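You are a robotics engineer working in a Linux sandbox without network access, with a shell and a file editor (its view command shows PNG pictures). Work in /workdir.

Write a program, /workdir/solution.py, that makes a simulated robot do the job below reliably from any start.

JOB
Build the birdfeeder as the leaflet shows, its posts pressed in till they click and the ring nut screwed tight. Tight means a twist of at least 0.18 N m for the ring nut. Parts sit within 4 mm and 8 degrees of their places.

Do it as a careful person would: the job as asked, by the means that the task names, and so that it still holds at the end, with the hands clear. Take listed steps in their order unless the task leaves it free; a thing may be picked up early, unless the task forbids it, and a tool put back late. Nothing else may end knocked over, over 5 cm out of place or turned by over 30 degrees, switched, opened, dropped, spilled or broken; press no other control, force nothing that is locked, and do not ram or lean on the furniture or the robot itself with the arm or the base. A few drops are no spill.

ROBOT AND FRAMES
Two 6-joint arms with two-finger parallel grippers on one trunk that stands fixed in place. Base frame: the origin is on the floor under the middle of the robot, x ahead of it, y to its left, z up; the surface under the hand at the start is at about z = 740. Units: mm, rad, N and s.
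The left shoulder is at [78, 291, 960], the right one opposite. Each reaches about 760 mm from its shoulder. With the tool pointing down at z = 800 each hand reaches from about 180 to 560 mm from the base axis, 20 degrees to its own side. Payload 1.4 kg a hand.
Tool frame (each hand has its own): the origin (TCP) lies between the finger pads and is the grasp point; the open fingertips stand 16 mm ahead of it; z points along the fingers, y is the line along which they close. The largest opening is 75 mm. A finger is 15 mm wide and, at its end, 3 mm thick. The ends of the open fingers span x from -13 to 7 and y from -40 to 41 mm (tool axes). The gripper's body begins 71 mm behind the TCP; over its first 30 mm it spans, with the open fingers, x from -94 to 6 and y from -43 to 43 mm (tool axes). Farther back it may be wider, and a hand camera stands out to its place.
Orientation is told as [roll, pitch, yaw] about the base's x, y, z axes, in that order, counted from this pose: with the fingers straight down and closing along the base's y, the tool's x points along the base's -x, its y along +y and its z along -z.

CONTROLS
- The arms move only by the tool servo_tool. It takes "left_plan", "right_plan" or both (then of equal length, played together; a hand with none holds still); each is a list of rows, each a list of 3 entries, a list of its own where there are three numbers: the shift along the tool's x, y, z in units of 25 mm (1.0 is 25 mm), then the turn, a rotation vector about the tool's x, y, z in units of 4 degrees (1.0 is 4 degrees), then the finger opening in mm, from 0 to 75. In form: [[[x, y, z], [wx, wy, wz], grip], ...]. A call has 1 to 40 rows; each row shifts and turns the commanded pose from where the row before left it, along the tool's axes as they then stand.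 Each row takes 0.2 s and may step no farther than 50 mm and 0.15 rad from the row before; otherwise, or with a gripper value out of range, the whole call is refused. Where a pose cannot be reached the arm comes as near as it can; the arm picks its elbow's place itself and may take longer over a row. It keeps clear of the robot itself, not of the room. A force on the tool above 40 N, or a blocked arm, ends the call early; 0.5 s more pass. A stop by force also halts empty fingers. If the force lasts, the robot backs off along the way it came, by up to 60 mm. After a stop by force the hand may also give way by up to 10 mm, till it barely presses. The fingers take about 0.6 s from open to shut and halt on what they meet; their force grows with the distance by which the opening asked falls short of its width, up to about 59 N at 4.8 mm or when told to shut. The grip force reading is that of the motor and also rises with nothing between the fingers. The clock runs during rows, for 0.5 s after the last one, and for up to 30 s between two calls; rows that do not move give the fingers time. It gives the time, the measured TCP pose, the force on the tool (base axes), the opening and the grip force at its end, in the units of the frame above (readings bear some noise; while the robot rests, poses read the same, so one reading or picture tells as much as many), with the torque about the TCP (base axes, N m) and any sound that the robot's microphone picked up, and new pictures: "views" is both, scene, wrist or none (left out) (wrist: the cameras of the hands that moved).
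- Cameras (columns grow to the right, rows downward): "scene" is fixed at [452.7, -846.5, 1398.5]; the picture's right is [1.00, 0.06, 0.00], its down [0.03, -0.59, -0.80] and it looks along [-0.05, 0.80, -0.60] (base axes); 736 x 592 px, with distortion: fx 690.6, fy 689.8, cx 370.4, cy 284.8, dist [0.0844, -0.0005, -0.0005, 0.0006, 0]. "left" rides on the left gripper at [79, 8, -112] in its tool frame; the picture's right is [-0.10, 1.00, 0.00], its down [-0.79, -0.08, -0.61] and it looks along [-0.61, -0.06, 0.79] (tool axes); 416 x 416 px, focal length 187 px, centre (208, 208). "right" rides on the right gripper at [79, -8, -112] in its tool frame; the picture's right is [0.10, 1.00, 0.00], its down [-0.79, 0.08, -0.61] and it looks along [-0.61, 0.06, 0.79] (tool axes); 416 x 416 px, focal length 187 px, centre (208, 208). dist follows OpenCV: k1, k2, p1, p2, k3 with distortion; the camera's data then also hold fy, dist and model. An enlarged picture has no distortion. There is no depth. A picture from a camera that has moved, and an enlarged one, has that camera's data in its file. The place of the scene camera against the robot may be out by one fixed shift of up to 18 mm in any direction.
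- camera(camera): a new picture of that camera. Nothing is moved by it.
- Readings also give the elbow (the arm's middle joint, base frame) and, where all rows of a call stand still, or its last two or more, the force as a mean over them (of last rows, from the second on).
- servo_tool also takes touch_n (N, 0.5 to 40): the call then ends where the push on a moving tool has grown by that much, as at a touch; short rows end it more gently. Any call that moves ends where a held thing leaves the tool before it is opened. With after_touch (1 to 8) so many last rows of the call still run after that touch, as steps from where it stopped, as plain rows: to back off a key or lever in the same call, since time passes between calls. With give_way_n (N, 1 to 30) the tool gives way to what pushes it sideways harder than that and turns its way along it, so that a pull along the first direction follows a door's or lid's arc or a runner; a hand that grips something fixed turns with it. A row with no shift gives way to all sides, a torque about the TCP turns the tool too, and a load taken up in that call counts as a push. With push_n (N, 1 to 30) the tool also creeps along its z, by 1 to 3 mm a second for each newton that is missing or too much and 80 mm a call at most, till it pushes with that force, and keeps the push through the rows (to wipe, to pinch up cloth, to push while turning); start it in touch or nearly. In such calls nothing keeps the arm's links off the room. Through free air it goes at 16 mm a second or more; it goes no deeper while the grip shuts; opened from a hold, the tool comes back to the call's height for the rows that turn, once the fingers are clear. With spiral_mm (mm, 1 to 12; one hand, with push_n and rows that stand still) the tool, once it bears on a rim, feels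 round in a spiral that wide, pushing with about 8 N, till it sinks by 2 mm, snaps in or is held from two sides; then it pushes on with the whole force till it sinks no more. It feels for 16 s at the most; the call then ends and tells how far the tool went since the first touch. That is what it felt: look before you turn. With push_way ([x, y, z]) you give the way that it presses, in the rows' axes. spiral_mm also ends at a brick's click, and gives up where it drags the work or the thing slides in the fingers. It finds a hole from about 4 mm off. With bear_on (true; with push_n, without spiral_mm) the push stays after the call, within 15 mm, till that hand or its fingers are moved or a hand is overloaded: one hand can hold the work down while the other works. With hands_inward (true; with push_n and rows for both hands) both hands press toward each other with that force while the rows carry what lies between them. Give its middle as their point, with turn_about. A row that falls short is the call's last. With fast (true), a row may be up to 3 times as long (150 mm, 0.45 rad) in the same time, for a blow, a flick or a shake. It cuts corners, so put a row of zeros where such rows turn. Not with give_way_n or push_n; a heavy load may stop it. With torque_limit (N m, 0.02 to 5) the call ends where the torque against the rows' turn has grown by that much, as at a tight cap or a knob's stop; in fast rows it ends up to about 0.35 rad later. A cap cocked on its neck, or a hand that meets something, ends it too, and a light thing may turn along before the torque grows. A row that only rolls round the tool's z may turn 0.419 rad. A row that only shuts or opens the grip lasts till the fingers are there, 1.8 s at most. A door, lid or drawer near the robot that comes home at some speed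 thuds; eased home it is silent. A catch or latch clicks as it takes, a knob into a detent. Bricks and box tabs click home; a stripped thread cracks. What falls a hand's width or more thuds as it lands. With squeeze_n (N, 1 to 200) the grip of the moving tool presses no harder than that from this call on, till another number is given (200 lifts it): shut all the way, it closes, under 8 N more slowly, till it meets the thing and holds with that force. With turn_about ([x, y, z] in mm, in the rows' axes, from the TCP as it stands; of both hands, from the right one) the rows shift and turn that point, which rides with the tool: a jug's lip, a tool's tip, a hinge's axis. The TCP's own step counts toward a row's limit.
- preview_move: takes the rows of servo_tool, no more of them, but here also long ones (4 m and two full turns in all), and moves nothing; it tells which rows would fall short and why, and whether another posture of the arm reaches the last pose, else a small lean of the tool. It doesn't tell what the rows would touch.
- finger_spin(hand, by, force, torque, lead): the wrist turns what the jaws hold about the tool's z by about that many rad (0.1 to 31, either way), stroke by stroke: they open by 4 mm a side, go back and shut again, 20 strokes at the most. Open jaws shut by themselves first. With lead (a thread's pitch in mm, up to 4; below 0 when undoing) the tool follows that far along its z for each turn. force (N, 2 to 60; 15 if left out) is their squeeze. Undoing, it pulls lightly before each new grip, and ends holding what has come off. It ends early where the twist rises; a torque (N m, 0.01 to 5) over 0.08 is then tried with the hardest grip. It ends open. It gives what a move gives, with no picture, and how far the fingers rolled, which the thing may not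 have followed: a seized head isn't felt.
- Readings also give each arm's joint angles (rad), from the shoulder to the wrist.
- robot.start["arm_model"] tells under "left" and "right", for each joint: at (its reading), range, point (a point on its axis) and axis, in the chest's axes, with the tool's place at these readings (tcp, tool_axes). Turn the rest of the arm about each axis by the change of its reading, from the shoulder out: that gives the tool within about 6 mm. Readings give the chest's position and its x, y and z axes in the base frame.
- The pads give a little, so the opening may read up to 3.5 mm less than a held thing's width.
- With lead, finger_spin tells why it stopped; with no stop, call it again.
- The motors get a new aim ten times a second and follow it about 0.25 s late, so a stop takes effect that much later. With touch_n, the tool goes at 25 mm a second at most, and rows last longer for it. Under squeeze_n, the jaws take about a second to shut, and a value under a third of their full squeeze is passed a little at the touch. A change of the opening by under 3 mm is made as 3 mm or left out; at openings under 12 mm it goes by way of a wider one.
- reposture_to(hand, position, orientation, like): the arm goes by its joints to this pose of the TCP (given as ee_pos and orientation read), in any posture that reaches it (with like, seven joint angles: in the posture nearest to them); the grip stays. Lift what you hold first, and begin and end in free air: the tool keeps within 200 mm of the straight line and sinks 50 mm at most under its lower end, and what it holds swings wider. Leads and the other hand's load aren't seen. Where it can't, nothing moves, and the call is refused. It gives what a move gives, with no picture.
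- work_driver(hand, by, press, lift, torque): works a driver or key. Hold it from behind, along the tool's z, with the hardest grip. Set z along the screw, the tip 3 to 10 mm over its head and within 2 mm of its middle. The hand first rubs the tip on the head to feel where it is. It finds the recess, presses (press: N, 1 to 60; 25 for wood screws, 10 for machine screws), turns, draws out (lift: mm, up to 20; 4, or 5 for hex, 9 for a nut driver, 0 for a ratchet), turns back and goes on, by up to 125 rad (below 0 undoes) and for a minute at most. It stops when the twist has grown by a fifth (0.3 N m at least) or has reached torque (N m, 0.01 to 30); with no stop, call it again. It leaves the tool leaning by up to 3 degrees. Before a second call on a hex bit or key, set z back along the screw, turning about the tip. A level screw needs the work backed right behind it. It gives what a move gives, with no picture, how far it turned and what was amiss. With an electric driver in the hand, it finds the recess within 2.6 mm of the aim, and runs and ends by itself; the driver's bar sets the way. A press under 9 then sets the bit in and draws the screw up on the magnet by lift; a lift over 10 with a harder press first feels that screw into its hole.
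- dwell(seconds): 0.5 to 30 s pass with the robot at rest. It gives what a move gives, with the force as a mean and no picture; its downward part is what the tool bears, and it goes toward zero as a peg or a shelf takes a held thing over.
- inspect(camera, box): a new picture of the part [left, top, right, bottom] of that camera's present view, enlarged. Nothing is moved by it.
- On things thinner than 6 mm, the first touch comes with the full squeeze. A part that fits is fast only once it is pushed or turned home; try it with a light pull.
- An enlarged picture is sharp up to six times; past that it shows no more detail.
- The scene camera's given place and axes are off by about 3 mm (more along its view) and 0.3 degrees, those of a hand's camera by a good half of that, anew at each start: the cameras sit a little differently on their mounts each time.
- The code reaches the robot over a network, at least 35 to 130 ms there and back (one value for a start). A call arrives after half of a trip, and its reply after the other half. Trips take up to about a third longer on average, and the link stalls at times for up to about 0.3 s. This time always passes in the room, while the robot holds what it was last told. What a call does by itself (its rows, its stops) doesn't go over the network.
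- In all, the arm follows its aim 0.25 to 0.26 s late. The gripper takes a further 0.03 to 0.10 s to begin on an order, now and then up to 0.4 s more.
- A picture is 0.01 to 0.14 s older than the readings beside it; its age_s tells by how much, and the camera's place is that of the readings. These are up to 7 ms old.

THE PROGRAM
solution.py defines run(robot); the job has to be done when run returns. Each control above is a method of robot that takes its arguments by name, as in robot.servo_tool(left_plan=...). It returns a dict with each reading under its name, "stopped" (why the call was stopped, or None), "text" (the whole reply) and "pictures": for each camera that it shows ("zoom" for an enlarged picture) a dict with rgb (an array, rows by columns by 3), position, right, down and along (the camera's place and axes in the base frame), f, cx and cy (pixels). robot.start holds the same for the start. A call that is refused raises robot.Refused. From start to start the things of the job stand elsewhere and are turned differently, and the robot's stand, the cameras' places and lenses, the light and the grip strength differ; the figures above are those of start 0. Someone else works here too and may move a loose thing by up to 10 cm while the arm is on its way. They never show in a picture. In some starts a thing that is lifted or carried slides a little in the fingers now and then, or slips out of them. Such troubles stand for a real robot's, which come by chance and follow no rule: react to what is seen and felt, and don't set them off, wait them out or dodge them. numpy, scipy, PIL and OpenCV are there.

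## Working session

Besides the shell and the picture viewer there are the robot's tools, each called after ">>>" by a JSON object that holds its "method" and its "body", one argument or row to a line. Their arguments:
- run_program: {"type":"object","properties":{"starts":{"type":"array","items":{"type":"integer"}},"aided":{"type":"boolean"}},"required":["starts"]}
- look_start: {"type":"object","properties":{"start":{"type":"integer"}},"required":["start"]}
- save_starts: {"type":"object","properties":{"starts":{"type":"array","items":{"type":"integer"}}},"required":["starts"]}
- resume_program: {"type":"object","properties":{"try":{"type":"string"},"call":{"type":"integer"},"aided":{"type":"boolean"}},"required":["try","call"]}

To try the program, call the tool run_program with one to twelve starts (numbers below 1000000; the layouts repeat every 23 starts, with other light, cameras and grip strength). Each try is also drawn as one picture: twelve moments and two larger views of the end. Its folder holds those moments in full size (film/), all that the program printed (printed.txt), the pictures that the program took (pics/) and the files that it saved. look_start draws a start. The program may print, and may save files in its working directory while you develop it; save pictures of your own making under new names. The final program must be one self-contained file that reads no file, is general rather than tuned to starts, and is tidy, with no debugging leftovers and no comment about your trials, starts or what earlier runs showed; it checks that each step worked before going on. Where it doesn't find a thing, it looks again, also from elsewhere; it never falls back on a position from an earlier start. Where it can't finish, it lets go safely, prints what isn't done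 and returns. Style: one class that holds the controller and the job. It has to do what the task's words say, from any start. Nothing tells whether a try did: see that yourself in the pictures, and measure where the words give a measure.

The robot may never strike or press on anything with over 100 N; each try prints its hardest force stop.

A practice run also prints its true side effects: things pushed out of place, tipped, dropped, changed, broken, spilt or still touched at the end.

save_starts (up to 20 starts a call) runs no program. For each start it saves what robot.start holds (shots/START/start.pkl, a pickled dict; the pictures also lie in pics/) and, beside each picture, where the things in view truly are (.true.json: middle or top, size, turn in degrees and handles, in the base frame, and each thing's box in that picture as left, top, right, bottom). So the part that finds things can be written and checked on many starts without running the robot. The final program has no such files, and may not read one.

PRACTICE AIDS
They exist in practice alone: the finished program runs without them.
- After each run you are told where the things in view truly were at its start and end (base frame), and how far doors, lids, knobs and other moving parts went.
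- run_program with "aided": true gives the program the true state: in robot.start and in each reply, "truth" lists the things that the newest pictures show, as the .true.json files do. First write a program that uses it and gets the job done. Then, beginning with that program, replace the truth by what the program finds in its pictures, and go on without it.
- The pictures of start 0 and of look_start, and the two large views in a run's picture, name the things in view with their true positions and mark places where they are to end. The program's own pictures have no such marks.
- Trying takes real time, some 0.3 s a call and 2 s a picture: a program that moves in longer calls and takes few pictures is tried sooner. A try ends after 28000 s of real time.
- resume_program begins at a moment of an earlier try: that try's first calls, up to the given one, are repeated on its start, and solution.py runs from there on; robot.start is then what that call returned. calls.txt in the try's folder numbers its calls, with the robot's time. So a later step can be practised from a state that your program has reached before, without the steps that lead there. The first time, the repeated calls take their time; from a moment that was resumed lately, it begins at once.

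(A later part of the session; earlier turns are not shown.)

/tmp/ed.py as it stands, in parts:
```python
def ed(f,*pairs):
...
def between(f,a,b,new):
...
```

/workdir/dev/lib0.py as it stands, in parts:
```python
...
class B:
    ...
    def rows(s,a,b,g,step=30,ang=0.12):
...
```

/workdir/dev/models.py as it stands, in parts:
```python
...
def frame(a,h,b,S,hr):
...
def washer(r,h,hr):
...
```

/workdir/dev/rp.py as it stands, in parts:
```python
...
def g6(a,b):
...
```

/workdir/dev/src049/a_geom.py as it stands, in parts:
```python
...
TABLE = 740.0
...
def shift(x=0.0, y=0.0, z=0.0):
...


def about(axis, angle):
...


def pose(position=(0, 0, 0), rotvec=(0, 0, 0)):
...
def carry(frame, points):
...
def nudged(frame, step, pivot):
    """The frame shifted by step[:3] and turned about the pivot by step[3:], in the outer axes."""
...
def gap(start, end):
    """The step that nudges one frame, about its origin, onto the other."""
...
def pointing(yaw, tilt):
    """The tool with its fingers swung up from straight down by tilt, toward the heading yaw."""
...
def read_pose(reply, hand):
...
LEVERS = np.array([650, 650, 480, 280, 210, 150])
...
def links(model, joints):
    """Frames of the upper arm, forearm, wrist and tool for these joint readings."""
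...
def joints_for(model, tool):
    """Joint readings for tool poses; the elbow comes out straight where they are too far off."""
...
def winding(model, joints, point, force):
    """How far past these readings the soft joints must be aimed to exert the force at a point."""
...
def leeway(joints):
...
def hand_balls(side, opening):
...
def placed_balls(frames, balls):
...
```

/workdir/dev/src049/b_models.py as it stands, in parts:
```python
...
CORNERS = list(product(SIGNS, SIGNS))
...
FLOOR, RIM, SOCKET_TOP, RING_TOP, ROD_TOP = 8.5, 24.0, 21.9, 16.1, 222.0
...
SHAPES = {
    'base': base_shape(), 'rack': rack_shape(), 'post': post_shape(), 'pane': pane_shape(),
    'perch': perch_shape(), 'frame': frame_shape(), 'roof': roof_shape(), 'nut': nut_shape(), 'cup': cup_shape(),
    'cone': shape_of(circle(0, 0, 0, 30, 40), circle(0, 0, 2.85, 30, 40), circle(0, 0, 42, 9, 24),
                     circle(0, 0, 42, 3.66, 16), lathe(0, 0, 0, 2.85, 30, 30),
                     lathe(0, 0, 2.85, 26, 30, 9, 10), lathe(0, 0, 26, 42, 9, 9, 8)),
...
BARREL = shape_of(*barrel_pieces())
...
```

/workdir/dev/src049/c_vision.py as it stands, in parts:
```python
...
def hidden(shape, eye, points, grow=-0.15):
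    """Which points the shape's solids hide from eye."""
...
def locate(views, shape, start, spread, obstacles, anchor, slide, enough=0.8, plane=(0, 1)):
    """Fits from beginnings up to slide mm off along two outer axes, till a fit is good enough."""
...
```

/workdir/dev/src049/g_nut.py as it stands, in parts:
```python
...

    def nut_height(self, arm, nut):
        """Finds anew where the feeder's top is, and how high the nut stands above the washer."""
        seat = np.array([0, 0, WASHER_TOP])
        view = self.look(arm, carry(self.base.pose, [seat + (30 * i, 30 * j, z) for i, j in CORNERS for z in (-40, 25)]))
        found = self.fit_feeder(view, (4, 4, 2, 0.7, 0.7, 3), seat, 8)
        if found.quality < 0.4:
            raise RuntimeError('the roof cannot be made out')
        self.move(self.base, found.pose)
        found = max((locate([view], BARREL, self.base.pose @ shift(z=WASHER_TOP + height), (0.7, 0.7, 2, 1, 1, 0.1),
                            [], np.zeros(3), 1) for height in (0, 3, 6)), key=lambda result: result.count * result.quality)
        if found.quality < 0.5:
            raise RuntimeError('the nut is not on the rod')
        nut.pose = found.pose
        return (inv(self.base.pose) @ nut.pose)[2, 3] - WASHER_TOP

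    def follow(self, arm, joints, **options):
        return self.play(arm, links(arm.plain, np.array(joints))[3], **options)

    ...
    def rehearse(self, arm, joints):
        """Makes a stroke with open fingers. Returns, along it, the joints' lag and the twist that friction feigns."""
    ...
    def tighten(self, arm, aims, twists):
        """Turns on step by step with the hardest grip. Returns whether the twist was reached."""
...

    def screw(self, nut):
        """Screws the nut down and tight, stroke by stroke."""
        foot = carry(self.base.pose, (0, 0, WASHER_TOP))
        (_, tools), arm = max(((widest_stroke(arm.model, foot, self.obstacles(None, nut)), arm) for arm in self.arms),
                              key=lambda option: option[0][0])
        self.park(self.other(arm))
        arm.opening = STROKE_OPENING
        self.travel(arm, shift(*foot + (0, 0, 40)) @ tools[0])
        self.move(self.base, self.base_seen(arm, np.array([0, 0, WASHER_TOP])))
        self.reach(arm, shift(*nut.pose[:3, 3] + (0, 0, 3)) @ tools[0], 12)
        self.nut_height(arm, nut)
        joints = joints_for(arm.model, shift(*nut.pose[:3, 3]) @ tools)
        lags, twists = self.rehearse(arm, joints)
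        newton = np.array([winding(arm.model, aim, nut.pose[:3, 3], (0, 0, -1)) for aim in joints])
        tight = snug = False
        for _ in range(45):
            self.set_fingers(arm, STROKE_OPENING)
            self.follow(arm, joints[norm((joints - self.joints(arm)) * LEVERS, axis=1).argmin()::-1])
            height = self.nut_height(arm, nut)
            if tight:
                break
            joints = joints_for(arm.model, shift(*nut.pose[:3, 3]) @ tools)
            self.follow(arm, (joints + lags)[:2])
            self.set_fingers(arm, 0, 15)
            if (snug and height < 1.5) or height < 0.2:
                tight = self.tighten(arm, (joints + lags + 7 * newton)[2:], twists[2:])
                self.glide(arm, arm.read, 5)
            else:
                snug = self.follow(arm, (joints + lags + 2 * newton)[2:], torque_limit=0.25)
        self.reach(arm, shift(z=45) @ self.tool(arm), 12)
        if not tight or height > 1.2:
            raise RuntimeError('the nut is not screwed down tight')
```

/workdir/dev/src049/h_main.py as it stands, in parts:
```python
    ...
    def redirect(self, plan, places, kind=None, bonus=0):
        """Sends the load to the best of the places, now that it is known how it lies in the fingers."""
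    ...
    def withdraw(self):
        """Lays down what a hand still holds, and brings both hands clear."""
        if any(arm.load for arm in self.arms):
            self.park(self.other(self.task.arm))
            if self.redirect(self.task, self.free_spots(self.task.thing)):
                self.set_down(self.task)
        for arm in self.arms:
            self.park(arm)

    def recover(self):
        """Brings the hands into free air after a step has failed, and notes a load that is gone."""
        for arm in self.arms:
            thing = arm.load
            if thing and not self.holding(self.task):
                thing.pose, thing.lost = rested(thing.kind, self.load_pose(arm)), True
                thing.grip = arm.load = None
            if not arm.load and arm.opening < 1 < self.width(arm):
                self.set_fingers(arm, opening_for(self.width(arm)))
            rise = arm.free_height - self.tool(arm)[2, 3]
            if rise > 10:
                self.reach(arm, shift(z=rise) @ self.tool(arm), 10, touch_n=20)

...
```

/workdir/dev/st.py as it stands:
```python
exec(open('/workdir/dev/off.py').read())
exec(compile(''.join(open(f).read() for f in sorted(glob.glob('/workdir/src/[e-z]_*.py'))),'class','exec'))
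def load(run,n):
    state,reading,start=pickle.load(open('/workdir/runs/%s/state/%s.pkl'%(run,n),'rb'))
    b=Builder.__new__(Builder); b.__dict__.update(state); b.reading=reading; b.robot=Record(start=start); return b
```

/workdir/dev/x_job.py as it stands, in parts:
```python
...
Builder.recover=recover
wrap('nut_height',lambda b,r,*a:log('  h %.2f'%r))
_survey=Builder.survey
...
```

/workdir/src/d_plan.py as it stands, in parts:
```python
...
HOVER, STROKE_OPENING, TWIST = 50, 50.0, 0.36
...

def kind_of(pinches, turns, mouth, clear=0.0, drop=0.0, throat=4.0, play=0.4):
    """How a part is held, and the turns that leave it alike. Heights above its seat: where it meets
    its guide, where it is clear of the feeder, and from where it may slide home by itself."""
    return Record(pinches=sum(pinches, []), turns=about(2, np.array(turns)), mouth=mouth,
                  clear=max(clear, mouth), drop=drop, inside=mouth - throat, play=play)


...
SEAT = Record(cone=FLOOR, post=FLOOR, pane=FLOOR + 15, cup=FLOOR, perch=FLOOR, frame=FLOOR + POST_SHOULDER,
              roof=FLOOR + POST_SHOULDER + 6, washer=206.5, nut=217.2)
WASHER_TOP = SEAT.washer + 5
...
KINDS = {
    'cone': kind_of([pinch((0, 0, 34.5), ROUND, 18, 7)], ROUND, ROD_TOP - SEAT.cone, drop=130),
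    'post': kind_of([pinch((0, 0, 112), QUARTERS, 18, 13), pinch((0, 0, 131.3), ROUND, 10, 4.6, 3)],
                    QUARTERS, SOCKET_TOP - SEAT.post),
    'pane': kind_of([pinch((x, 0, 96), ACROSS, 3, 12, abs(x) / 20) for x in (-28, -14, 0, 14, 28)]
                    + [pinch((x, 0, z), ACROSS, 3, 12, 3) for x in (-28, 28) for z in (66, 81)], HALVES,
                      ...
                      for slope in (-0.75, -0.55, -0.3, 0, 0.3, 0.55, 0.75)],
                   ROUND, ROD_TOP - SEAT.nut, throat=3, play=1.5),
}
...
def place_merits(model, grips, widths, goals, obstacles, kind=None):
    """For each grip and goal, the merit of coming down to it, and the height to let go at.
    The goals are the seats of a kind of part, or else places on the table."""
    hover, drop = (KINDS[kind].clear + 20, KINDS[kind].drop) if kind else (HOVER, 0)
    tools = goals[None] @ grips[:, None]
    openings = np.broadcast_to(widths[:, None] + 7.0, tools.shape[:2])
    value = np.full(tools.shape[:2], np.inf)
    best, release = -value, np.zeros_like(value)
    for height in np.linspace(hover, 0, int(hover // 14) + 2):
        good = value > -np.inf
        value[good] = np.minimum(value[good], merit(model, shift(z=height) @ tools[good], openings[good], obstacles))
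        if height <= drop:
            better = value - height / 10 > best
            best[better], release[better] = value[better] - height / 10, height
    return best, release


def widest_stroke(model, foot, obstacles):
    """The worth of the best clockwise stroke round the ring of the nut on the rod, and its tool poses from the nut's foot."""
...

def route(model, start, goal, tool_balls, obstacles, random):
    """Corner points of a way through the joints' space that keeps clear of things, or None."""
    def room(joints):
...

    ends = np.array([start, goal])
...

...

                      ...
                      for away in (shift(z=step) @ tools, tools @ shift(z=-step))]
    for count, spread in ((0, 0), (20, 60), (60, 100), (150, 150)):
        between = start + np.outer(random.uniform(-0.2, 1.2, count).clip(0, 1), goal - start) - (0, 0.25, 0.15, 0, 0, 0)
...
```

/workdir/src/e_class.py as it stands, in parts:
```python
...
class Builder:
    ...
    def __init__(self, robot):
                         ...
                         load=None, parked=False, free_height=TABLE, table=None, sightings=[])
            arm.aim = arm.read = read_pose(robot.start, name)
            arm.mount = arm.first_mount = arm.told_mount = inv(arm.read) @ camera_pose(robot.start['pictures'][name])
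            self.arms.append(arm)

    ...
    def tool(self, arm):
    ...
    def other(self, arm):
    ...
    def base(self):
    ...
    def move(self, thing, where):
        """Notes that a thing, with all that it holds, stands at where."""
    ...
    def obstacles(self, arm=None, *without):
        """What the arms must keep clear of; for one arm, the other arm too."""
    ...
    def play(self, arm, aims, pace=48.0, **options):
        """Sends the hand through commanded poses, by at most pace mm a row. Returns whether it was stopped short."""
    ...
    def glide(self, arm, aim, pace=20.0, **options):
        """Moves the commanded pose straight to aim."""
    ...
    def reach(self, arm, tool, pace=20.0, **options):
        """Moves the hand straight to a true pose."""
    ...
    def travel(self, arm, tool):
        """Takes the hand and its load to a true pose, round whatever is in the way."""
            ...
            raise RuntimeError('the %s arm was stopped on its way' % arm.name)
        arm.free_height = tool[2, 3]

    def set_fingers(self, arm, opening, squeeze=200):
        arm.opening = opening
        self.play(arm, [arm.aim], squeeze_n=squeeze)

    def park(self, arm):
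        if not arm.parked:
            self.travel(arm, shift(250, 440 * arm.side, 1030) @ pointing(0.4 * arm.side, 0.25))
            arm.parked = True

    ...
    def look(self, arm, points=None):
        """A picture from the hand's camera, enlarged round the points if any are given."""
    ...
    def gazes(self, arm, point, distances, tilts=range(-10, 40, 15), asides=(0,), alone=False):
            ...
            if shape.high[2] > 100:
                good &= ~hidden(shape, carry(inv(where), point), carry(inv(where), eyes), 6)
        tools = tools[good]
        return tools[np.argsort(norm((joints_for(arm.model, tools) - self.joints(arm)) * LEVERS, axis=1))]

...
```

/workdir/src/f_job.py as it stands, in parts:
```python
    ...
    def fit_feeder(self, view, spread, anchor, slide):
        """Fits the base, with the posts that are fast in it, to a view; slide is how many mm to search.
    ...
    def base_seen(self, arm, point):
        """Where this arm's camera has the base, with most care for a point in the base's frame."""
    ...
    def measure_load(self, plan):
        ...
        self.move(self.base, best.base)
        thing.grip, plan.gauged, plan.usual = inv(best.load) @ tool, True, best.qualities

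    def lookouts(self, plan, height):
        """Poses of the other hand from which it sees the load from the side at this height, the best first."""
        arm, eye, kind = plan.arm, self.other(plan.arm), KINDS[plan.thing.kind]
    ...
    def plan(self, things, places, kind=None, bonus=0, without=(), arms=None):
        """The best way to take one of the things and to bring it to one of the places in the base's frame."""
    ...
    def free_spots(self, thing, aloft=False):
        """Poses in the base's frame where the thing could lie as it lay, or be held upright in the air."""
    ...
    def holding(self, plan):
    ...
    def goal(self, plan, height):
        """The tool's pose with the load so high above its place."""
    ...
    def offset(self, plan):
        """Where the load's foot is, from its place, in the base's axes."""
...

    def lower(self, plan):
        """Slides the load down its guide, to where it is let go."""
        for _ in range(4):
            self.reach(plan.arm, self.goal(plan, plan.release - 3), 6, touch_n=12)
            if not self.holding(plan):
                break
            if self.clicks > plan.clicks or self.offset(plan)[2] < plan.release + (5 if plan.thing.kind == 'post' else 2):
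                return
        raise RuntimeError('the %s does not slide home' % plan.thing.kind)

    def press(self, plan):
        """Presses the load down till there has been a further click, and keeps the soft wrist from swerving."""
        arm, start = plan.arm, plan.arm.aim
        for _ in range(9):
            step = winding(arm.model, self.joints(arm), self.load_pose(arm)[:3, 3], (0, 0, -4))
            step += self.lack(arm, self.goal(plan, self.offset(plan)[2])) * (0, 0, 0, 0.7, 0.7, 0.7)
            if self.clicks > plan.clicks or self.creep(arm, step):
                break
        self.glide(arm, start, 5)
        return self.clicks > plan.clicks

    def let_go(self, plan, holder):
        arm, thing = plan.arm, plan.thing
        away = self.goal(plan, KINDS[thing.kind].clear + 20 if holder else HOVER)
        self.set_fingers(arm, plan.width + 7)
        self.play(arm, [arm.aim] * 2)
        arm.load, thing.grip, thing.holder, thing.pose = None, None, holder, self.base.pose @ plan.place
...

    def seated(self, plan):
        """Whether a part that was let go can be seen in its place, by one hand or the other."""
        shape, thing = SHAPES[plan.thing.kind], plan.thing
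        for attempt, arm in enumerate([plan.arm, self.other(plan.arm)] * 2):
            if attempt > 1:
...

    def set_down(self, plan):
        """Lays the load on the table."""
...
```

```bash
cd /workdir && cat dev/rp.py | head -70; grep -ho "'stopped': '[^']*'" runs/049_*/log.txt | sed 's/[0-9.]\+/N/g' | sort | uniq -c | sort -rn | head -12; grep -h "commanded pose" runs/049_*/log.txt | cut -c1-420 | sed 's/[0-9.]\+/N/g' | sort | uniq -c | sort -rn | head -5
```

```text
"""replay a recorded run: b=at(run,state,n) gives a Builder whose robot returns the recorded replies from call n+1 on"""
exec(open('/workdir/dev/st.py').read())
def g6(a,b):
    g=gap(a,b); return np.r_[g[:3],np.degrees(g[3:])]
class Fake:
    Refused=KeyError
    def __init__(s,run,start):
        s.run=run; s.start=start; s.dir='/workdir/runs/'+run
        s.moves={m['n']:m for m in pickle.load(open(s.dir+'/moves.pkl','rb'))}
        calls=[l.split() for l in open(s.dir+'/calls.txt') if l.split()[0].isdigit()]
        pc=[int(c[0]) for c in calls if c[3] in('inspect','camera')]
        fs=sorted((f for f in glob.glob(s.dir+'/pics/*.png') if not f.split('/')[-1].startswith('000')),key=lambda f:int(f.split('/')[-1].split('_')[0]))
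        assert len(pc)>=len(fs),(len(pc),len(fs))
        s.pics=dict(zip(pc[-len(fs):],fs)); s.n=0
    def picture(s,n):
        f=s.pics[n]; d=json.load(open(f[:-3]+'json')); d['rgb']=cv2.imread(f)[...,::-1].copy(); return d
    def servo_tool(s,**k):
        s.n+=1; return {'stopped':None,'text':'',**s.moves[s.n]['r']}
    def camera(s,camera,box=None):
        s.n+=1; p=s.picture(s.n); return {'pictures':{'zoom':p,camera:p}}
    inspect=camera
def at(run,state,n=None):
    b=load(run,state); b.robot=Fake(run,b.robot.start); goto(b,state if n is None else n); return b
def goto(b,n):
    f=b.robot; f.n=n; m=f.moves[max(k for k in f.moves if k<=n)]; b.note({'stopped':None,'text':'',**m['r']})
def tiles(ims,per=4,size=400):
    ims=[cv2.resize(i,(size,size),interpolation=cv2.INTER_AREA) for i in ims]; ims+=[ims[0]*0]*(-len(ims)%per)
    cv2.imwrite('/workdir/pics/a.png',np.vstack([np.hstack(ims[k:k+per]) for k in range(0,len(ims),per)]))
def bright(v,g=0.55): return Record(**{**vars(v),'rgb':(255*(v.rgb/255.)**g).astype(np.uint8)})
      4 'stopped': 'stopped in row N (left hand): the held thing left the tool; the commanded pose is now the measured one'
      1 'stopped': 'stopped in row N (right hand): the held thing left the tool; the commanded pose is now the measured one'
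      1 'stopped': 'stopped in row N (left hand): the torque grew by the amount asked; the commanded pose is now the measured one'
     53 [N Ns Nw]    reply {'stopped': "stopped in row N (left hand): the force on the tool changed by as much as was asked; the commanded pose now lies on the row's line, as far along as the tool got"} []
     29 [N Ns Nw]    reply {'stopped': "stopped in row N (right hand): the force on the tool changed by as much as was asked; the commanded pose now lies on the row's line, as far along as the tool got"} []
      4 [N Ns Nw]    reply {'stopped': 'stopped in row N (left hand): the held thing left the tool; the commanded pose is now the measured one'} []
      1 [N Ns Nw]    reply {'stopped': 'stopped in row N (right hand): the held thing left the tool; the commanded pose is now the measured one'} []
      1 [N Ns Nw]    reply {'stopped': 'stopped in row N (left hand): the torque grew by the amount asked; the commanded pose is now the measured one'} []
```

```bash
cd /workdir && tail -12 runs/049_start5/log.txt | cut -c1-220; tail -5 runs/049_start5/state/index.txt; cat build.sh; cat dev/ed.py
```

```text
[961 1409s 2251w] measure_load 
[962 1409s 2254w]   fit fit_feeder crown q0.22 18 [-0.1   0.11  0.3   0.01 -0.05  0.02]
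[962 1409s 2254w] measure_load RAISED the feeder is not where it had been
[962 1409s 2254w] line_up RAISED the feeder is not where it had been
[962 1409s 2254w] line_up RAISED the feeder is not where it had been
[962 1409s 2254w] install RAISED the feeder is not where it had been
[962 1409s 2254w] CHECKPOINT trouble
[964 1409s 2256w] TROUBLE the feeder is not where it had been []
[964 1409s 2256w] withdraw
[964 1409s 2256w] redirect  
[964 1409s 2256w]   -> False
[965 1414s 2261w] END ['1 of the parts "washer" not put in', '1 of the parts "nut" not put in', 'the ring nut is not screwed tight']
898 1266.7 438.3 232.0 1021.8 246.8 -441.4 1030.2
914 1304.7 406.7 71.7 991.6 248.6 -439.8 1029.0
930 1337.8 407.6 70.4 989.7 248.0 -441.0 1028.6
946 1370.7 407.7 71.3 990.8 247.2 -440.7 1029.7
962 1408.9 405.7 72.6 991.5 249.6 -440.5 1030.3
#!/bin/bash
# build.sh [experiment]  -> solution.py
cd /workdir
if [ -z "$1" ]; then cat src/[a-z]_*.py > solution.py; else cat src/[a-z]_*.py dev/tail.py dev/x_$1.py > solution.py; fi
python3 -m py_compile solution.py && wc -l solution.py
def ed(f,*pairs):
    p='/workdir/src/'+f; s=open(p).read()
    for a,b in zip(pairs[::2],pairs[1::2]):
        assert s.count(a)==1,(f,s.count(a),a[:80]); s=s.replace(a,b)
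    open(p,'w').write(s)
def between(f,a,b,new):
    p='/workdir/src/'+f; s=open(p).read(); assert s.count(a)==1,(f,a); i=s.index(a); j=s.index(b,i) if b else len(s); open(p,'w').write(s[:i]+new+s[j:])
```

```bash
cd /workdir && cat > /tmp/w1.py <<'E'
exec(open('/workdir/dev/rp.py').read())
for run,st in (('049_start5',962),('049_start6',None)):
    if st is None: st=int(open('/workdir/runs/%s/state/index.txt'%run).read().split('\n')[-2].split()[0])
    b=load(run,st); p=b.task; t=p.thing
    print(run,st,t.kind,t.pose[:3,3],'grip',g6(inv(p.grip),inv(t.grip)))
    spots=b.free_spots(t); print(len(spots))
    for g in (t.grip,p.grip):
        v,r=place_merits(p.arm.model,g[None],np.array([p.width]),b.base.pose@spots,b.obstacles(),None); print(np.isfinite(v).sum(),v.max())
        tools=b.base.pose@spots@g
        print('tips z',carry(tools[0],[(7,0,16),(-6,0,16)])[:,2], 'leeway ok',(leeway(joints_for(p.arm.model,tools))>0.09).sum())
    hb=placed_balls(tools[0],hand_balls(1,33)); print((hb[:,2]-hb[:,3]-TABLE+np.where(hb[:,3]<5,10,0)).min())
E
python3 /tmp/w1.py; cat dev/st.py; grep -n "def rested" -A16 src/b_models.py; grep -n "def hand_balls" -A22 src/*.py
```

```text
049_start5 962 washer [408.1  364.38 739.47] grip [-23.7    0.11  -8.48  -0.24  -7.16   0.04]
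192
0 -inf
tips z [730.74 731.9 ] leeway ok 115
96 7.0
tips z [740.67 743.43] leeway ok 115
10.923356911883957
049_start6 1020 washer [333.28 144.99 739.23] grip [ 29.97  -0.   -41.33   0.    -2.5    0.  ]
192
0 -inf
tips z [722.15 729.13] leeway ok 116
83 7.0
tips z [740.87 748.32] leeway ok 99
11.420130146645079
exec(open('/workdir/dev/off.py').read())
exec(compile(''.join(open(f).read() for f in sorted(glob.glob('/workdir/src/[e-z]_*.py'))),'class','exec'))
def load(run,n):
    state,reading,start=pickle.load(open('/workdir/runs/%s/state/%s.pkl'%(run,n),'rb'))
    b=Builder.__new__(Builder); b.__dict__.update(state); b.reading=reading; b.robot=Record(start=start); return b
248:def rested(kind, where):
249-    """The pose raised or lowered till the thing rests on the table; the nut also tips till it lies lowest."""
250-    axis, pivot = unit(np.cross(where[:3, 2], (0, 0, 1))), carry(where, (0, 0, 16))
251-    poses = np.array([nudged(where, np.r_[0, 0, 0, axis * radians(angle)], pivot)
252-                      for angle in (range(-25, 26) if kind == 'nut' else [0])])
253-    lowest = carry(poses, np.vstack(hulls(SHAPES[kind])))[..., 2].min(1)
254-    return shift(z=TABLE - lowest.max()) @ poses[lowest.argmax()]
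255-
256-
257-def within_reach(point):
258-    return 150 < point[0] < 800 and abs(point[1]) < 650
259-
260-
src/a_geom.py:177:def hand_balls(side, opening):
src/a_geom.py-178-    finger = FINGER + (0, opening / 2, 0, 0)
src/a_geom.py-179-    return np.vstack([finger, finger * (1, -1, 1, 1), PALM, [(86, 8 * side, -121, 21)]])
src/a_geom.py-180-
src/a_geom.py-181-
src/a_geom.py-182-def placed_balls(frames, balls):
src/a_geom.py-183-    radii = np.broadcast_to(balls[:, 3:], frames.shape[:-2] + (len(balls), 1))
src/a_geom.py-184-    return np.concatenate([carry(frames, balls[:, :3]), radii], -1)
src/a_geom.py-185-
src/a_geom.py-186-
src/a_geom.py-187-def arm_balls(model, joints, tool_balls):
src/a_geom.py-188-    return np.concatenate([placed_balls(frames, balls) for frames, balls
src/a_geom.py-189-                           in zip(links(model, joints), ARM + (tool_balls,))], -2)
src/a_geom.py-190-
src/a_geom.py-191-
```

```bash
cd /workdir && cat > /tmp/e1.py <<'E'
exec(open('/workdir/dev/ed.py').read())
# 1 nut release
ed('d_plan.py',
"def kind_of(pinches, turns, mouth, clear=0.0, drop=0.0, throat=4.0, play=0.4):\n    \"\"\"How a part is held, and the turns that leave it alike. Heights above its seat: where it meets\n    its guide, where it is clear of the feeder, and from where it may slide home by itself.\"\"\"",
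"def kind_of(pinches, turns, mouth, clear=0.0, drop=0.0, throat=4.0, play=0.4, berth=0.0):\n    \"\"\"How a part is held, and the turns that leave it alike. Heights above its seat: where it meets\n    its guide, where it is clear of the feeder, and from where it may slide home by itself. play is how many\n    degrees it may roll between the pads, and berth the least opening with which the fingers rise clear of it.\"\"\"",
"inside=mouth - throat, play=play)","inside=mouth - throat, play=play, berth=berth)",
"ROUND, ROD_TOP - SEAT.nut, throat=3, play=1.5),","ROUND, ROD_TOP - SEAT.nut, throat=3, play=1.5, berth=STROKE_OPENING),",
"    hover, drop = (KINDS[kind].clear + 20, KINDS[kind].drop) if kind else (HOVER, 0)\n",
"    hover, drop, berth = (KINDS[kind].clear + 20, KINDS[kind].drop, KINDS[kind].berth) if kind else (HOVER, 0, 0)\n",
"np.broadcast_to(widths[:, None] + 7.0, tools.shape[:2])","np.broadcast_to(np.maximum(widths[:, None] + 7.0, berth), tools.shape[:2])",
"def route(model, start","def parking(side):\n    return shift(250, 440 * side, 1030) @ pointing(0.4 * side, 0.25)\n\n\ndef route(model, start",
"    for count, spread in ((0, 0), (20, 60)","    nodes.append(joints_for(model, parking(model.side)))\n    for count, spread in ((0, 0), (20, 60)")
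ed('e_class.py',
"self.travel(arm, shift(250, 440 * arm.side, 1030) @ pointing(0.4 * arm.side, 0.25))","self.travel(arm, parking(arm.side))",
"""                arm.aim = arm.read
                return True
""","""                arm.aim = nearest_on(part, arm.read) if "row's line" in self.reading['text'] else arm.read
                return True
""",
"""        arm.free_height = tool[2, 3]

    def set_fingers""","""        arm.free_height = tool[2, 3]
        if not arm.load:
            arm.aim = nudged(arm.aim, gap(arm.aim, arm.read) / 4, arm.aim[:3, 3])

    def set_fingers""",
"""        \"\"\"Takes the hand and its load to a true pose, round whatever is in the way.\"\"\"""",
"""        \"\"\"Takes the hand and its load to a true pose, round whatever is in the way. As the robot takes
        only shifts, the note of its commanded pose is then drawn a little toward the reading.\"\"\"""",
"""                good &= ~hidden(shape, carry(inv(where), point), carry(inv(where), eyes), 6)
""","""                unhidden = good & ~hidden(shape, carry(inv(where), point), carry(inv(where), eyes), 6)
                good = unhidden if unhidden.any() else good
""")
between('f_job.py',"    def lower(self, plan):","    def press(self",'''    def lower(self, plan):
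        """Slides the load down its guide, to where it is let go, and rocks it where it catches.
        The roof is always rocked, so that its boss drops into the frame."""
        arm, kind = plan.arm, plan.thing.kind
        lag = joints_for(arm.plain, arm.aim) - joints_for(arm.model, self.goal(plan, self.offset(plan)[2]))

        def aims(height, sway, turn):
            loads = np.array([shift(sway * sin(a), sway * sin(2 * a), height) @ plan.place @ about(2, turn * sin(a))
                              for a in np.linspace(0, 2 * pi, 13)])
            return links(arm.plain, joints_for(arm.model, self.base.pose @ loads @ plan.thing.grip) + lag)[3]

        def home():
            return self.clicks > plan.clicks or self.offset(plan)[2] < plan.release + (5 if kind == 'post' else 2)

        for attempt in range(6):
            self.glide(arm, aims(plan.release - 2 - 1.5 * attempt, 0, 0)[0], 6, touch_n=12)
            if kind == 'roof' or not home():
                self.play(arm, aims(self.offset(plan)[2] - 3, 0 if home() else 2 + attempt / 2,
                                    radians(KINDS[kind].play + 1)))
            if not self.holding(plan):
                break
            if home():
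                return
        raise RuntimeError('the %s does not slide home' % kind)

''')
ed('f_job.py',
"self.set_fingers(arm, plan.width + 7)\n        self.play(arm, [arm.aim] * 2)","self.set_fingers(arm, max(plan.width + 7, KINDS[thing.kind].berth if holder else 0))\n        self.play(arm, [arm.aim] * 2)",
"        shape, thing = SHAPES[plan.thing.kind], plan.thing\n        for attempt, arm in enumerate(","        shape, thing = BARREL if plan.thing.kind == 'nut' else SHAPES[plan.thing.kind], plan.thing\n        for attempt, arm in enumerate(",
"""        thing.grip, plan.gauged, plan.usual = inv(best.load) @ tool, True, best.qualities
""","""        thing.grip, plan.gauged, plan.usual = inv(best.load) @ tool, True, best.qualities
        if norm((thing.grip - plan.grip)[:3, 3]) > 20:
            raise RuntimeError('the %s cannot be seen in the hand' % thing.kind)
""")
ed('h_main.py',
"""                thing.grip = arm.load = None
""","""                thing.grip = arm.load = None
            elif thing and norm((thing.grip - self.task.grip)[:3, 3]) > 12:
                thing.grip = self.task.grip
""",
"""            if self.redirect(self.task, self.free_spots(self.task.thing)):
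                self.set_down(self.task)
""","""            if not self.redirect(self.task, self.free_spots(self.task.thing)):
                self.task.thing.grip = self.task.grip
                raise RuntimeError('there is no place to lay the %s down' % self.task.thing.kind)
            self.set_down(self.task)
""")
E
python3 /tmp/e1.py; sed -n 1,110p src/a_geom.py; grep -n "BARREL" src/b_models.py
```

```text
"""Builds the birdfeeder with two soft arms, guided by the cameras on the hands.

Poses are 4 x 4 matrices (or stacks of them) in mm. A part's own frame has its origin in the
middle of its foot and its z pointing up, as the part stands in the finished feeder.
"""
from itertools import product
from types import SimpleNamespace as Record

import cv2
import numpy as np
from numpy import cos, pi, radians, sin
from numpy.linalg import inv, norm
from scipy.ndimage import binary_fill_holes
from scipy.optimize import least_squares
from scipy.sparse.csgraph import dijkstra
from scipy.spatial.distance import cdist
from scipy.spatial.transform import Rotation

TABLE = 740.0


# ---------------------------------------------------------------- poses

def shift(x=0.0, y=0.0, z=0.0):
    x, y, z = np.broadcast_arrays(x, y, z)
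    out = np.tile(np.eye(4), x.shape + (1, 1))
    out[..., :3, 3] = np.stack([x, y, z], -1)
    return out


def about(axis, angle):
    out = np.tile(np.eye(4), np.shape(angle) + (1, 1))
    i, j = (axis + 1) % 3, (axis + 2) % 3
    out[..., i, i] = out[..., j, j] = cos(angle)
    out[..., j, i], out[..., i, j] = sin(angle), -sin(angle)
    return out


def pose(position=(0, 0, 0), rotvec=(0, 0, 0)):
    out = np.eye(4)
    out[:3, :3], out[:3, 3] = cv2.Rodrigues(np.array(rotvec, float))[0], position
    return out


def turn_of(frame):
    return Rotation.from_matrix(frame[..., :3, :3]).as_rotvec()


def carry(frame, points):
    return np.asarray(points, float) @ frame[..., :3, :3].swapaxes(-1, -2) + (
        frame[..., None, :3, 3] if frame.ndim > 2 else frame[:3, 3])


def nudged(frame, step, pivot):
    """The frame shifted by step[:3] and turned about the pivot by step[3:], in the outer axes."""
    return pose(pivot + step[:3], step[3:]) @ shift(*-pivot) @ frame


def gap(start, end):
    """The step that nudges one frame, about its origin, onto the other."""
    return np.r_[end[:3, 3] - start[:3, 3], turn_of(end @ inv(start))]


def padded(points, margin):
    """The corners of a cube round each of the points."""
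    return (points[:, None] + margin * np.array(list(product((-1, 1), repeat=3)))).reshape(-1, 3)


def yaw_of(frame):
    return np.arctan2(frame[1, 0], frame[0, 0])


def unit(vectors):
    return vectors / np.maximum(norm(vectors, axis=-1, keepdims=True), 1e-9)


def pointing(yaw, tilt):
    """The tool with its fingers swung up from straight down by tilt, toward the heading yaw."""
    return about(2, yaw) @ about(1, pi - tilt)


def read_pose(reply, hand):
    turn = Rotation.from_euler('xyz', reply[hand + '_orientation'])
    return pose(reply[hand + '_ee_pos'], turn.as_rotvec()) @ about(1, pi)


def camera_pose(picture):
    axes = Rotation.from_matrix(np.array([picture[key] for key in ('right', 'down', 'along')]).T)
    return pose(picture['position'], axes.as_rotvec())


# ---------------------------------------------------------------- arms

LOW = np.array([-2.583, -1.536, 0.4, -1.536, 0.035, -2.059])
HIGH = np.array([3.019, 2.059, 3.054, 1.536, 3.107, 2.059])
WRIST = np.array([-44, 0, -166.3])
UPPER_ARM, FOREARM, FOREARM_ANGLE = 264, np.hypot(245, 60), np.arctan2(60, 245)
LEVERS = np.array([650, 650, 480, 280, 210, 150])
SOFTNESS = np.array([3.5, 2.7, 2.7, 50, 45, 45]) * 1e-6


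def arm_model(side, values=np.zeros(14)):
    """An arm's errors: how far its root is shifted and leans, its joints' offsets, and their sag."""
    root = shift(60, 300 * side, 960) @ pose(values[:3], (*radians(values[3:5]), 0))
    return Record(side=side, root=root, offsets=radians(values[5:11]), sag=radians(values[11:14]))


def bending(model, joints):
    """How far the joints truly stand from their readings."""
    upper, fore, hand = np.moveaxis(np.cumsum(joints[..., 1:4], -1), -1, 0)
216:BARREL = shape_of(*barrel_pieces())
```

```bash
cd /workdir && cat > /tmp/w2.py <<'E'
exec(open('/workdir/dev/rp.py').read())
# integrate the commanded pose under two hypotheses, print lag at the park pose
for run in ('049_start0','049_start2','049_start9','049_start6'):
    mv=pickle.load(open('/workdir/runs/%s/moves.pkl'%run,'rb'))
    for i,h in enumerate(('left','right')):
        out={}
        for hyp in 'OAB':
            aim=None; rows=[]; ns=0
            for m in mv:
                if m['name']!='servo_tool': continue
                rd=read_pose(m['r'],h)
                if aim is None: aim=m['aims'][i]; last=aim
                if h+'_plan' in m['k']:
                    a0=aim
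                    for r in m['k'][h+'_plan']: aim=aim@pose(np.array(r[0])*25,np.array(r[1])*radians(4))
                    st=m['r'].get('stopped')
                    if st:
                        ns+=1
                        if "row's line" in st and hyp!='O':
                            s=gap(a0,aim); ref=a0 if hyp=='A' else last
                            aim=nudged(a0,s*((rd-ref)[:3,3]@s[:3]/(s[:3]@s[:3])),a0[:3,3])
                        else: aim=rd
                    if norm(rd[:3,3]-(250,440*(1-2*i),1030))<25: rows.append(np.r_[m['n'],ns,g6(rd,aim)])
                last=rd
            out[hyp]=np.array(rows)
        print(run,h,'stops',out['O'][-1,1],*['%s rms %s |'%(k,np.sqrt((np.diff(v[:,2:5],axis=0)[np.diff(v[:,1])>0]**2).mean(0)).round(1)) for k,v in out.items()],'nostop',np.sqrt((np.diff(out['O'][:,2:5],axis=0)[np.diff(out['O'][:,1])==0]**2).mean(0)).round(1))
E
python3 /tmp/w2.py 2>&1 | grep -v Warn | tail -20
```

```text
  print(run,h,'stops',out['O'][-1,1],*['%s rms %s |'%(k,np.sqrt((np.diff(v[:,2:5],axis=0)[np.diff(v[:,1])>0]**2).mean(0)).round(1)) for k,v in out.items()],'nostop',np.sqrt((np.diff(out['O'][:,2:5],axis=0)[np.diff(out['O'][:,1])==0]**2).mean(0)).round(1))
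  ret = um.true_divide(
049_start0 left stops 5.0 O rms [0.9 2.9 3.8] | A rms [2.4 2.  1.9] | B rms [2.4 2.  2.4] | nostop [1.1 0.8 1. ]
049_start0 right stops 4.0 O rms [0.7 2.  3.1] | A rms [0.7 0.7 1.3] | B rms [0.7 0.7 3. ] | nostop [1.2 1.3 1.4]
049_start2 left stops 1.0 O rms [4.4 2.1 0.9] | A rms [0.3 1.  1.7] | B rms [0.3 1.  0.9] | nostop [ 1.9  0.9 29.6]
049_start2 right stops 0.0 O rms [nan nan nan] | A rms [nan nan nan] | B rms [nan nan nan] | nostop [1.5 1.4 1.7]
049_start9 left stops 4.0 O rms [4.1 3.7 6.9] | A rms [2.2 3.  2.2] | B rms [1.  2.5 4.7] | nostop [1.4 1.1 1.5]
049_start9 right stops 5.0 O rms [2.2 2.2 1.8] | A rms [1.  1.  1.2] | B rms [1.  0.9 2.3] | nostop [1.3 2.3 1.6]
049_start6 left stops 14.0 O rms [ 4.9  2.1 12.2] | A rms [45.7 24.3 55.4] | B rms [43.5 22.2  2.3] | nostop [ 87.9 116.8  32.2]
049_start6 right stops 5.0 O rms [3.5 2.2 2. ] | A rms [0.2 0.5 1.4] | B rms [0.2 0.6 3.5] | nostop [1.1 0.8 1.2]
```

```bash
cd /workdir && cat > /tmp/e2.py <<'E'
exec(open('/workdir/dev/ed.py').read())
ed('a_geom.py',"def padded(points, margin):",'''def abreast(start, end, frame):
    """The pose on the straight line through start and end that is abreast of the frame."""
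    step = gap(start, end)
    return nudged(start, step * ((frame - start)[:3, 3] @ step[:3]) / (step[:3] @ step[:3] + 1e-6), start[:3, 3])


def padded(points, margin):''')
ed('e_class.py',"""                arm.aim = nearest_on(part, arm.read) if "row's line" in self.reading['text'] else arm.read
""","""                arm.aim = abreast(part[0], part[-1], arm.read) if "row's line" in self.reading['text'] else arm.read
""")
between('g_nut.py',"    def nut_height(","    def follow(",'''    def nut_height(self, arm, nut):
        """Finds anew where the feeder's top is, and how high the nut stands above the washer.
        Returns None if the nut doesn't show upright on the rod."""
        seat = np.array([0, 0, WASHER_TOP])
        view = self.look(arm, carry(self.base.pose, [seat + (30 * i, 30 * j, z) for i, j in CORNERS for z in (-40, 25)]))
        found = self.fit_feeder(view, (4, 4, 2, 0.7, 0.7, 3), seat, 8)
        if found.quality < 0.4:
            raise RuntimeError('the roof cannot be made out')
        self.move(self.base, found.pose)
        found = max((locate([view], BARREL, self.base.pose @ shift(z=WASHER_TOP + height), (0.7, 0.7, 2, 1, 1, 0.1),
                            [], np.zeros(3), 1) for height in (0, 3, 6)), key=lambda result: result.count * result.quality)
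        if found.quality < 0.5:
            return None
        nut.pose = found.pose
        return (inv(self.base.pose) @ nut.pose)[2, 3] - WASHER_TOP

''')
between('g_nut.py',"    def screw(self, nut):",None,'''    def screw(self, nut):
        """Screws the nut down and tight, stroke by stroke. The strokes keep their axis, lest they drag the feeder
        along. After setbacks, a nut that may sit cocked is given a few light strokes to right it."""
        foot = carry(self.base.pose, (0, 0, WASHER_TOP))
        (_, tools), arm = max(((widest_stroke(arm.model, foot, self.obstacles(None, nut)), arm) for arm in self.arms),
                              key=lambda option: option[0][0])
        self.park(self.other(arm))
        arm.opening = STROKE_OPENING
        self.travel(arm, shift(*foot + (0, 0, 40)) @ tools[0])
        self.move(self.base, self.base_seen(arm, np.array([0, 0, WASHER_TOP])))
        self.reach(arm, shift(*nut.pose[:3, 3] + (0, 0, 3)) @ tools[0], 12)
        self.nut_height(arm, nut)
        axis = nut.pose[:3, 3].copy()
        joints = joints_for(arm.model, shift(*axis) @ tools)
        lags, twists = self.rehearse(arm, joints)
        newton = np.array([winding(arm.model, aim, axis, (0, 0, -1)) for aim in joints])
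        tight, snug, blind = False, False, 0
        for _ in range(45):
            self.set_fingers(arm, STROKE_OPENING)
            self.follow(arm, joints[norm((joints - self.joints(arm)) * LEVERS, axis=1).argmin()::-1])
            height = self.nut_height(arm, nut)
            blind = blind + 1 if height is None else 0
            if tight or blind > (4 if self.failures > 1 else 1):
                break
            miss = nut.pose[:3, 3] - axis
            axis += miss * np.r_[[1 - 6 / max(norm(miss[:2]), 6)] * 2, 1]
            joints = joints_for(arm.model, shift(*axis) @ tools)
            self.follow(arm, (joints + lags)[:2])
            self.set_fingers(arm, 0, 15)
            if not blind and height < (1.5 if snug else 0.2):
                tight = self.tighten(arm, (joints + lags + 7 * newton)[2:], twists[2:])
                self.glide(arm, arm.read, 5)
            else:
                snug = self.follow(arm, (joints + lags + 2 * newton)[2:], torque_limit=0.25)
        self.reach(arm, shift(z=45) @ self.tool(arm), 12)
        if blind:
            raise RuntimeError('the nut cannot be seen on the rod')
        if not tight or height > 1.2:
            raise RuntimeError('the nut is not screwed down tight')
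''')
E
python3 /tmp/e2.py && sed -i "s/log('  h %.2f'%r))/log('  h',r and round(r,2),b.base.pose[:2,3]))/" dev/x_job.py && ./build.sh job && (timeout 560 python3 dev/replay.py 049 1:nut 7:nut 11:nut 3:nut 2>&1 | cut -c1-200 | tail -40)
```

```text
2213 solution.py
_start1 nut 791 new [0.5 -3.7 23.4] old [-0.0 -3.2 23.4] G [1.0 1.1 -0.9 4.0 -0.2 -0.6] q 0.63/32 0.62/50|0.89/48 0.70/60 chi 7>7 #0 
_start1 nut 794 new [1.6 0.8 16.7] old [-0.8 1.3 16.0] G [2.1 1.1 -3.0 3.6 0.8 -0.1] q 0.95/42 0.62/49|0.78/42 0.52/45 chi 45>12 #7 
_start1 nut 797 new [-0.5 -1.1 8.4] old [-2.1 -0.4 8.1] G [2.1 1.1 -2.9 3.0 0.0 0.1] q 0.67/42 0.68/54|0.87/40 0.71/60 chi 17>8 #6 
_start1 nut 800 new [0.2 -0.5 4.4] old [-0.5 -0.2 4.9] G [1.8 1.2 -2.3 3.3 0.8 -0.3] q 0.69/36 0.64/53|0.86/25 0.66/56 chi 5>5 #0 try [0.7 -1.3 2.4]
_start1 nut 804 new [0.6 -0.7 8.4] old [0.1 -1.2 7.8] G [1.7 1.0 -2.2 3.3 0.4 0.1] q 0.74/49 0.67/54|0.81/44 0.72/61 chi 7>7 #0 
_start1 nut 807 new [0.8 0.2 4.9] old [-1.4 0.5 5.1] G [1.3 0.9 -1.6 3.1 0.2 0.2] q 0.77/46 0.64/51|0.76/26 0.71/60 chi 5>5 #0 
_start1 nut 810 new [2.0 -0.4 6.7] old [0.8 0.0 7.2] G [1.2 0.9 -1.3 3.2 0.1 0.1] q 0.78/52 0.67/54|0.92/35 0.72/63 chi 6>6 #0 try [2.7 -1.3 3.4]
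_start1 nut 814 new [4.2 -0.1 13.7] old [1.7 0.3 10.5] G [2.6 1.6 -3.7 5.5 1.7 -1.2] q 0.93/38 0.81/69|0.90/46 0.00/0 chi 43>0 #4 
_start1 nut 817 new [2.2 -1.5 8.0] old [0.8 -0.8 7.8] G [1.2 1.2 -1.5 4.1 0.7 -1.3] q 0.86/62 0.67/56|0.87/47 0.64/55 chi 5>5 #0 try [3.0 -2.1 3.4]
_start1 nut 821 new [2.3 -1.0 7.7] old [1.8 -0.6 7.8] G [0.9 1.1 -0.9 4.9 0.4 -0.7] q 0.86/63 0.70/55|0.81/38 0.75/64 chi 7>7 #0 
_start1 nut 824 new [1.7 -1.4 6.5] old [1.0 -0.9 6.8] G [0.9 1.0 -1.0 5.2 0.2 -0.8] q 0.84/56 0.60/47|0.74/28 0.76/65 chi 15>2 #1 try [2.8 -1.8 0.6] IN
_start1 nut 873 new [-5.3 3.1 21.8] old [-5.4 3.4 21.8] G [-1.9 0.1 1.0 -0.1 0.5 -0.3] q 0.80/70 0.59/46|0.80/45 0.80/69 chi 6>6 #0 
_start1 nut 876 new [-0.1 -1.1 11.3] old [-0.9 -0.8 11.2] G [-1.7 0.8 0.8 1.5 1.3 -1.5] q 0.84/48 0.63/52|0.78/39 0.75/66 chi 11>11 #0 
_start1 nut 879 new [0.9 -0.2 7.6] old [0.2 0.2 7.6] G [-1.7 0.5 0.7 0.6 0.7 -1.2] q 0.86/49 0.63/51|0.76/38 0.72/63 chi 3>3 #0 try [2.5 -1.2 3.2]
_start1 nut 883 new [1.6 -0.2 12.4] old [1.0 0.0 12.4] G [-1.5 0.3 0.4 0.2 0.6 -0.5] q 0.87/58 0.58/46|0.71/37 0.69/59 chi 2>2 #0 
_start1 nut 886 new [1.7 -0.2 8.9] old [1.0 0.2 9.0] G [-1.2 0.8 -0.1 1.4 1.3 -1.5] q 0.92/57 0.63/51|0.81/42 0.73/63 chi 8>8 #0 try [3.6 -0.8 3.9]
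_start1 nut 890 new [2.5 -0.2 10.7] old [1.8 -0.0 10.8] G [-1.6 0.5 0.5 0.9 0.8 -1.1] q 0.84/58 0.64/51|0.68/38 0.70/61 chi 2>2 #0 
_start1 nut 893 new [1.8 -0.6 7.8] old [1.0 -0.3 7.8] G [-1.1 0.9 -0.2 1.7 1.3 -1.7] q 0.93/57 0.62/51|0.78/39 0.67/60 chi 7>7 #0 try [3.7 -1.7 3.7]
_start1 nut 897 new [1.4 -0.8 7.9] old [0.6 -0.6 8.0] G [-1.2 0.6 -0.1 0.6 0.8 -0.9] q 0.83/50 0.62/50|0.73/38 0.70/62 chi 2>2 #0 try [3.8 -1.8 4.0]
_start1 nut 901 new [0.2 -0.3 8.6] old [-0.3 -0.0 8.6] G [-0.9 0.4 -0.6 0.6 0.6 -0.8] q 0.93/52 0.62/48|0.76/38 0.70/61 chi 1>1 #0 try [0.7 -1.2 -0.3] IN
_start7 nut 879 new [-4.7 2.4 25.3] old [-5.4 3.2 19.3] G [-0.1 0.1 0.7 -1.6 1.1 0.6] q 0.88/49 0.67/54|0.79/41 0.71/59 chi 23>7 #7 
_start7 nut 882 new [-0.9 0.4 26.8] old [-0.3 0.7 20.8] G [1.2 -0.1 -1.5 -2.9 1.0 1.2] q 0.82/36 0.65/52|0.77/93 0.54/33 chi 44>8 #5 
_start7 nut 885 new [1.5 -0.9 9.5] old [1.8 -0.8 8.4] G [-0.5 -0.6 1.4 -3.3 0.7 1.8] q 0.92/57 0.56/43|0.65/34 0.81/55 chi 16>4 #3 
_start7 nut 888 new [0.4 -1.4 6.5] old [0.6 -1.3 5.7] G [-0.7 -0.6 1.4 -3.6 0.8 1.6] q 0.86/55 0.63/50|0.75/36 0.77/48 chi 6>6 #0 
_start7 nut 891 new [1.3 -0.9 8.0] old [1.6 -0.7 6.8] G [-0.8 -0.7 1.6 -3.4 0.7 2.5] q 0.89/55 0.64/50|0.66/33 0.73/45 chi 3>3 #0 
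_start7 nut 894 new [-0.3 -0.3 6.4] old [0.0 -0.1 5.7] G [-0.9 -0.8 1.7 -3.3 0.6 3.0] q 0.87/55 0.60/46|0.66/31 0.70/45 chi 27>2 #1 try [1.9 -0.7 0.9] IN
start11 nut 821 new [3.1 -0.5 23.1] old [3.0 -0.5 23.1] G [-0.0 -0.2 0.0 0.5 0.1 -1.1] q 0.89/74 0.58/44|0.63/33 0.81/48 chi 20>8 #3 
start11 nut 824 new [0.1 -0.8 10.2] old [0.1 -0.8 10.2] G [-0.2 -0.5 0.2 0.5 0.5 -0.8] q 0.96/64 0.64/51|0.62/32 0.85/51 chi 25>25 #0 
start11 nut 827 new [-0.3 0.8 7.3] old [-0.2 0.9 7.4] G [-0.6 -0.4 0.8 0.9 0.5 -1.4] q 0.92/61 0.62/50|0.79/95 0.84/51 chi 26>25 #10 
start11 nut 830 new [-1.3 0.0 11.7] old [-1.3 0.1 11.8] G [-0.2 -0.2 0.5 1.8 0.7 -1.9] q 0.90/66 0.70/56|0.78/94 0.79/49 chi 18>9 #9 
start11 nut 833 new [0.6 0.6 8.6] old [0.4 0.8 8.7] G [-0.3 0.1 0.6 1.4 0.0 -1.1] q 0.91/59 0.51/37|0.78/96 0.85/55 chi 21>2 #3 try [-2.4 -0.0 0.3] IN
_start3 nut 1027 new [0.5 3.3 27.5] old [0.7 3.9 22.2] G [-0.0 -0.3 -0.3 1.0 -0.5 -0.8] q 0.82/46 0.65/53|0.77/93 0.63/40 chi 19>10 #8 
_start3 nut 1030 new [0.6 -0.8 22.5] old [1.2 -0.2 14.6] G [1.6 -0.4 -3.0 0.3 1.0 -0.5] q 0.92/44 0.70/58|0.76/90 0.54/30 chi 30>2 #7 
_start3 nut 1033 new [-1.7 -2.3 16.8] old [0.3 -0.6 7.7] G [1.6 -0.3 -2.8 1.5 1.3 -0.3] q 0.70/31 0.71/59|0.75/89 0.00/0 chi 79>0 #4 try [0.7 -1.4 -1.4] IN
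```

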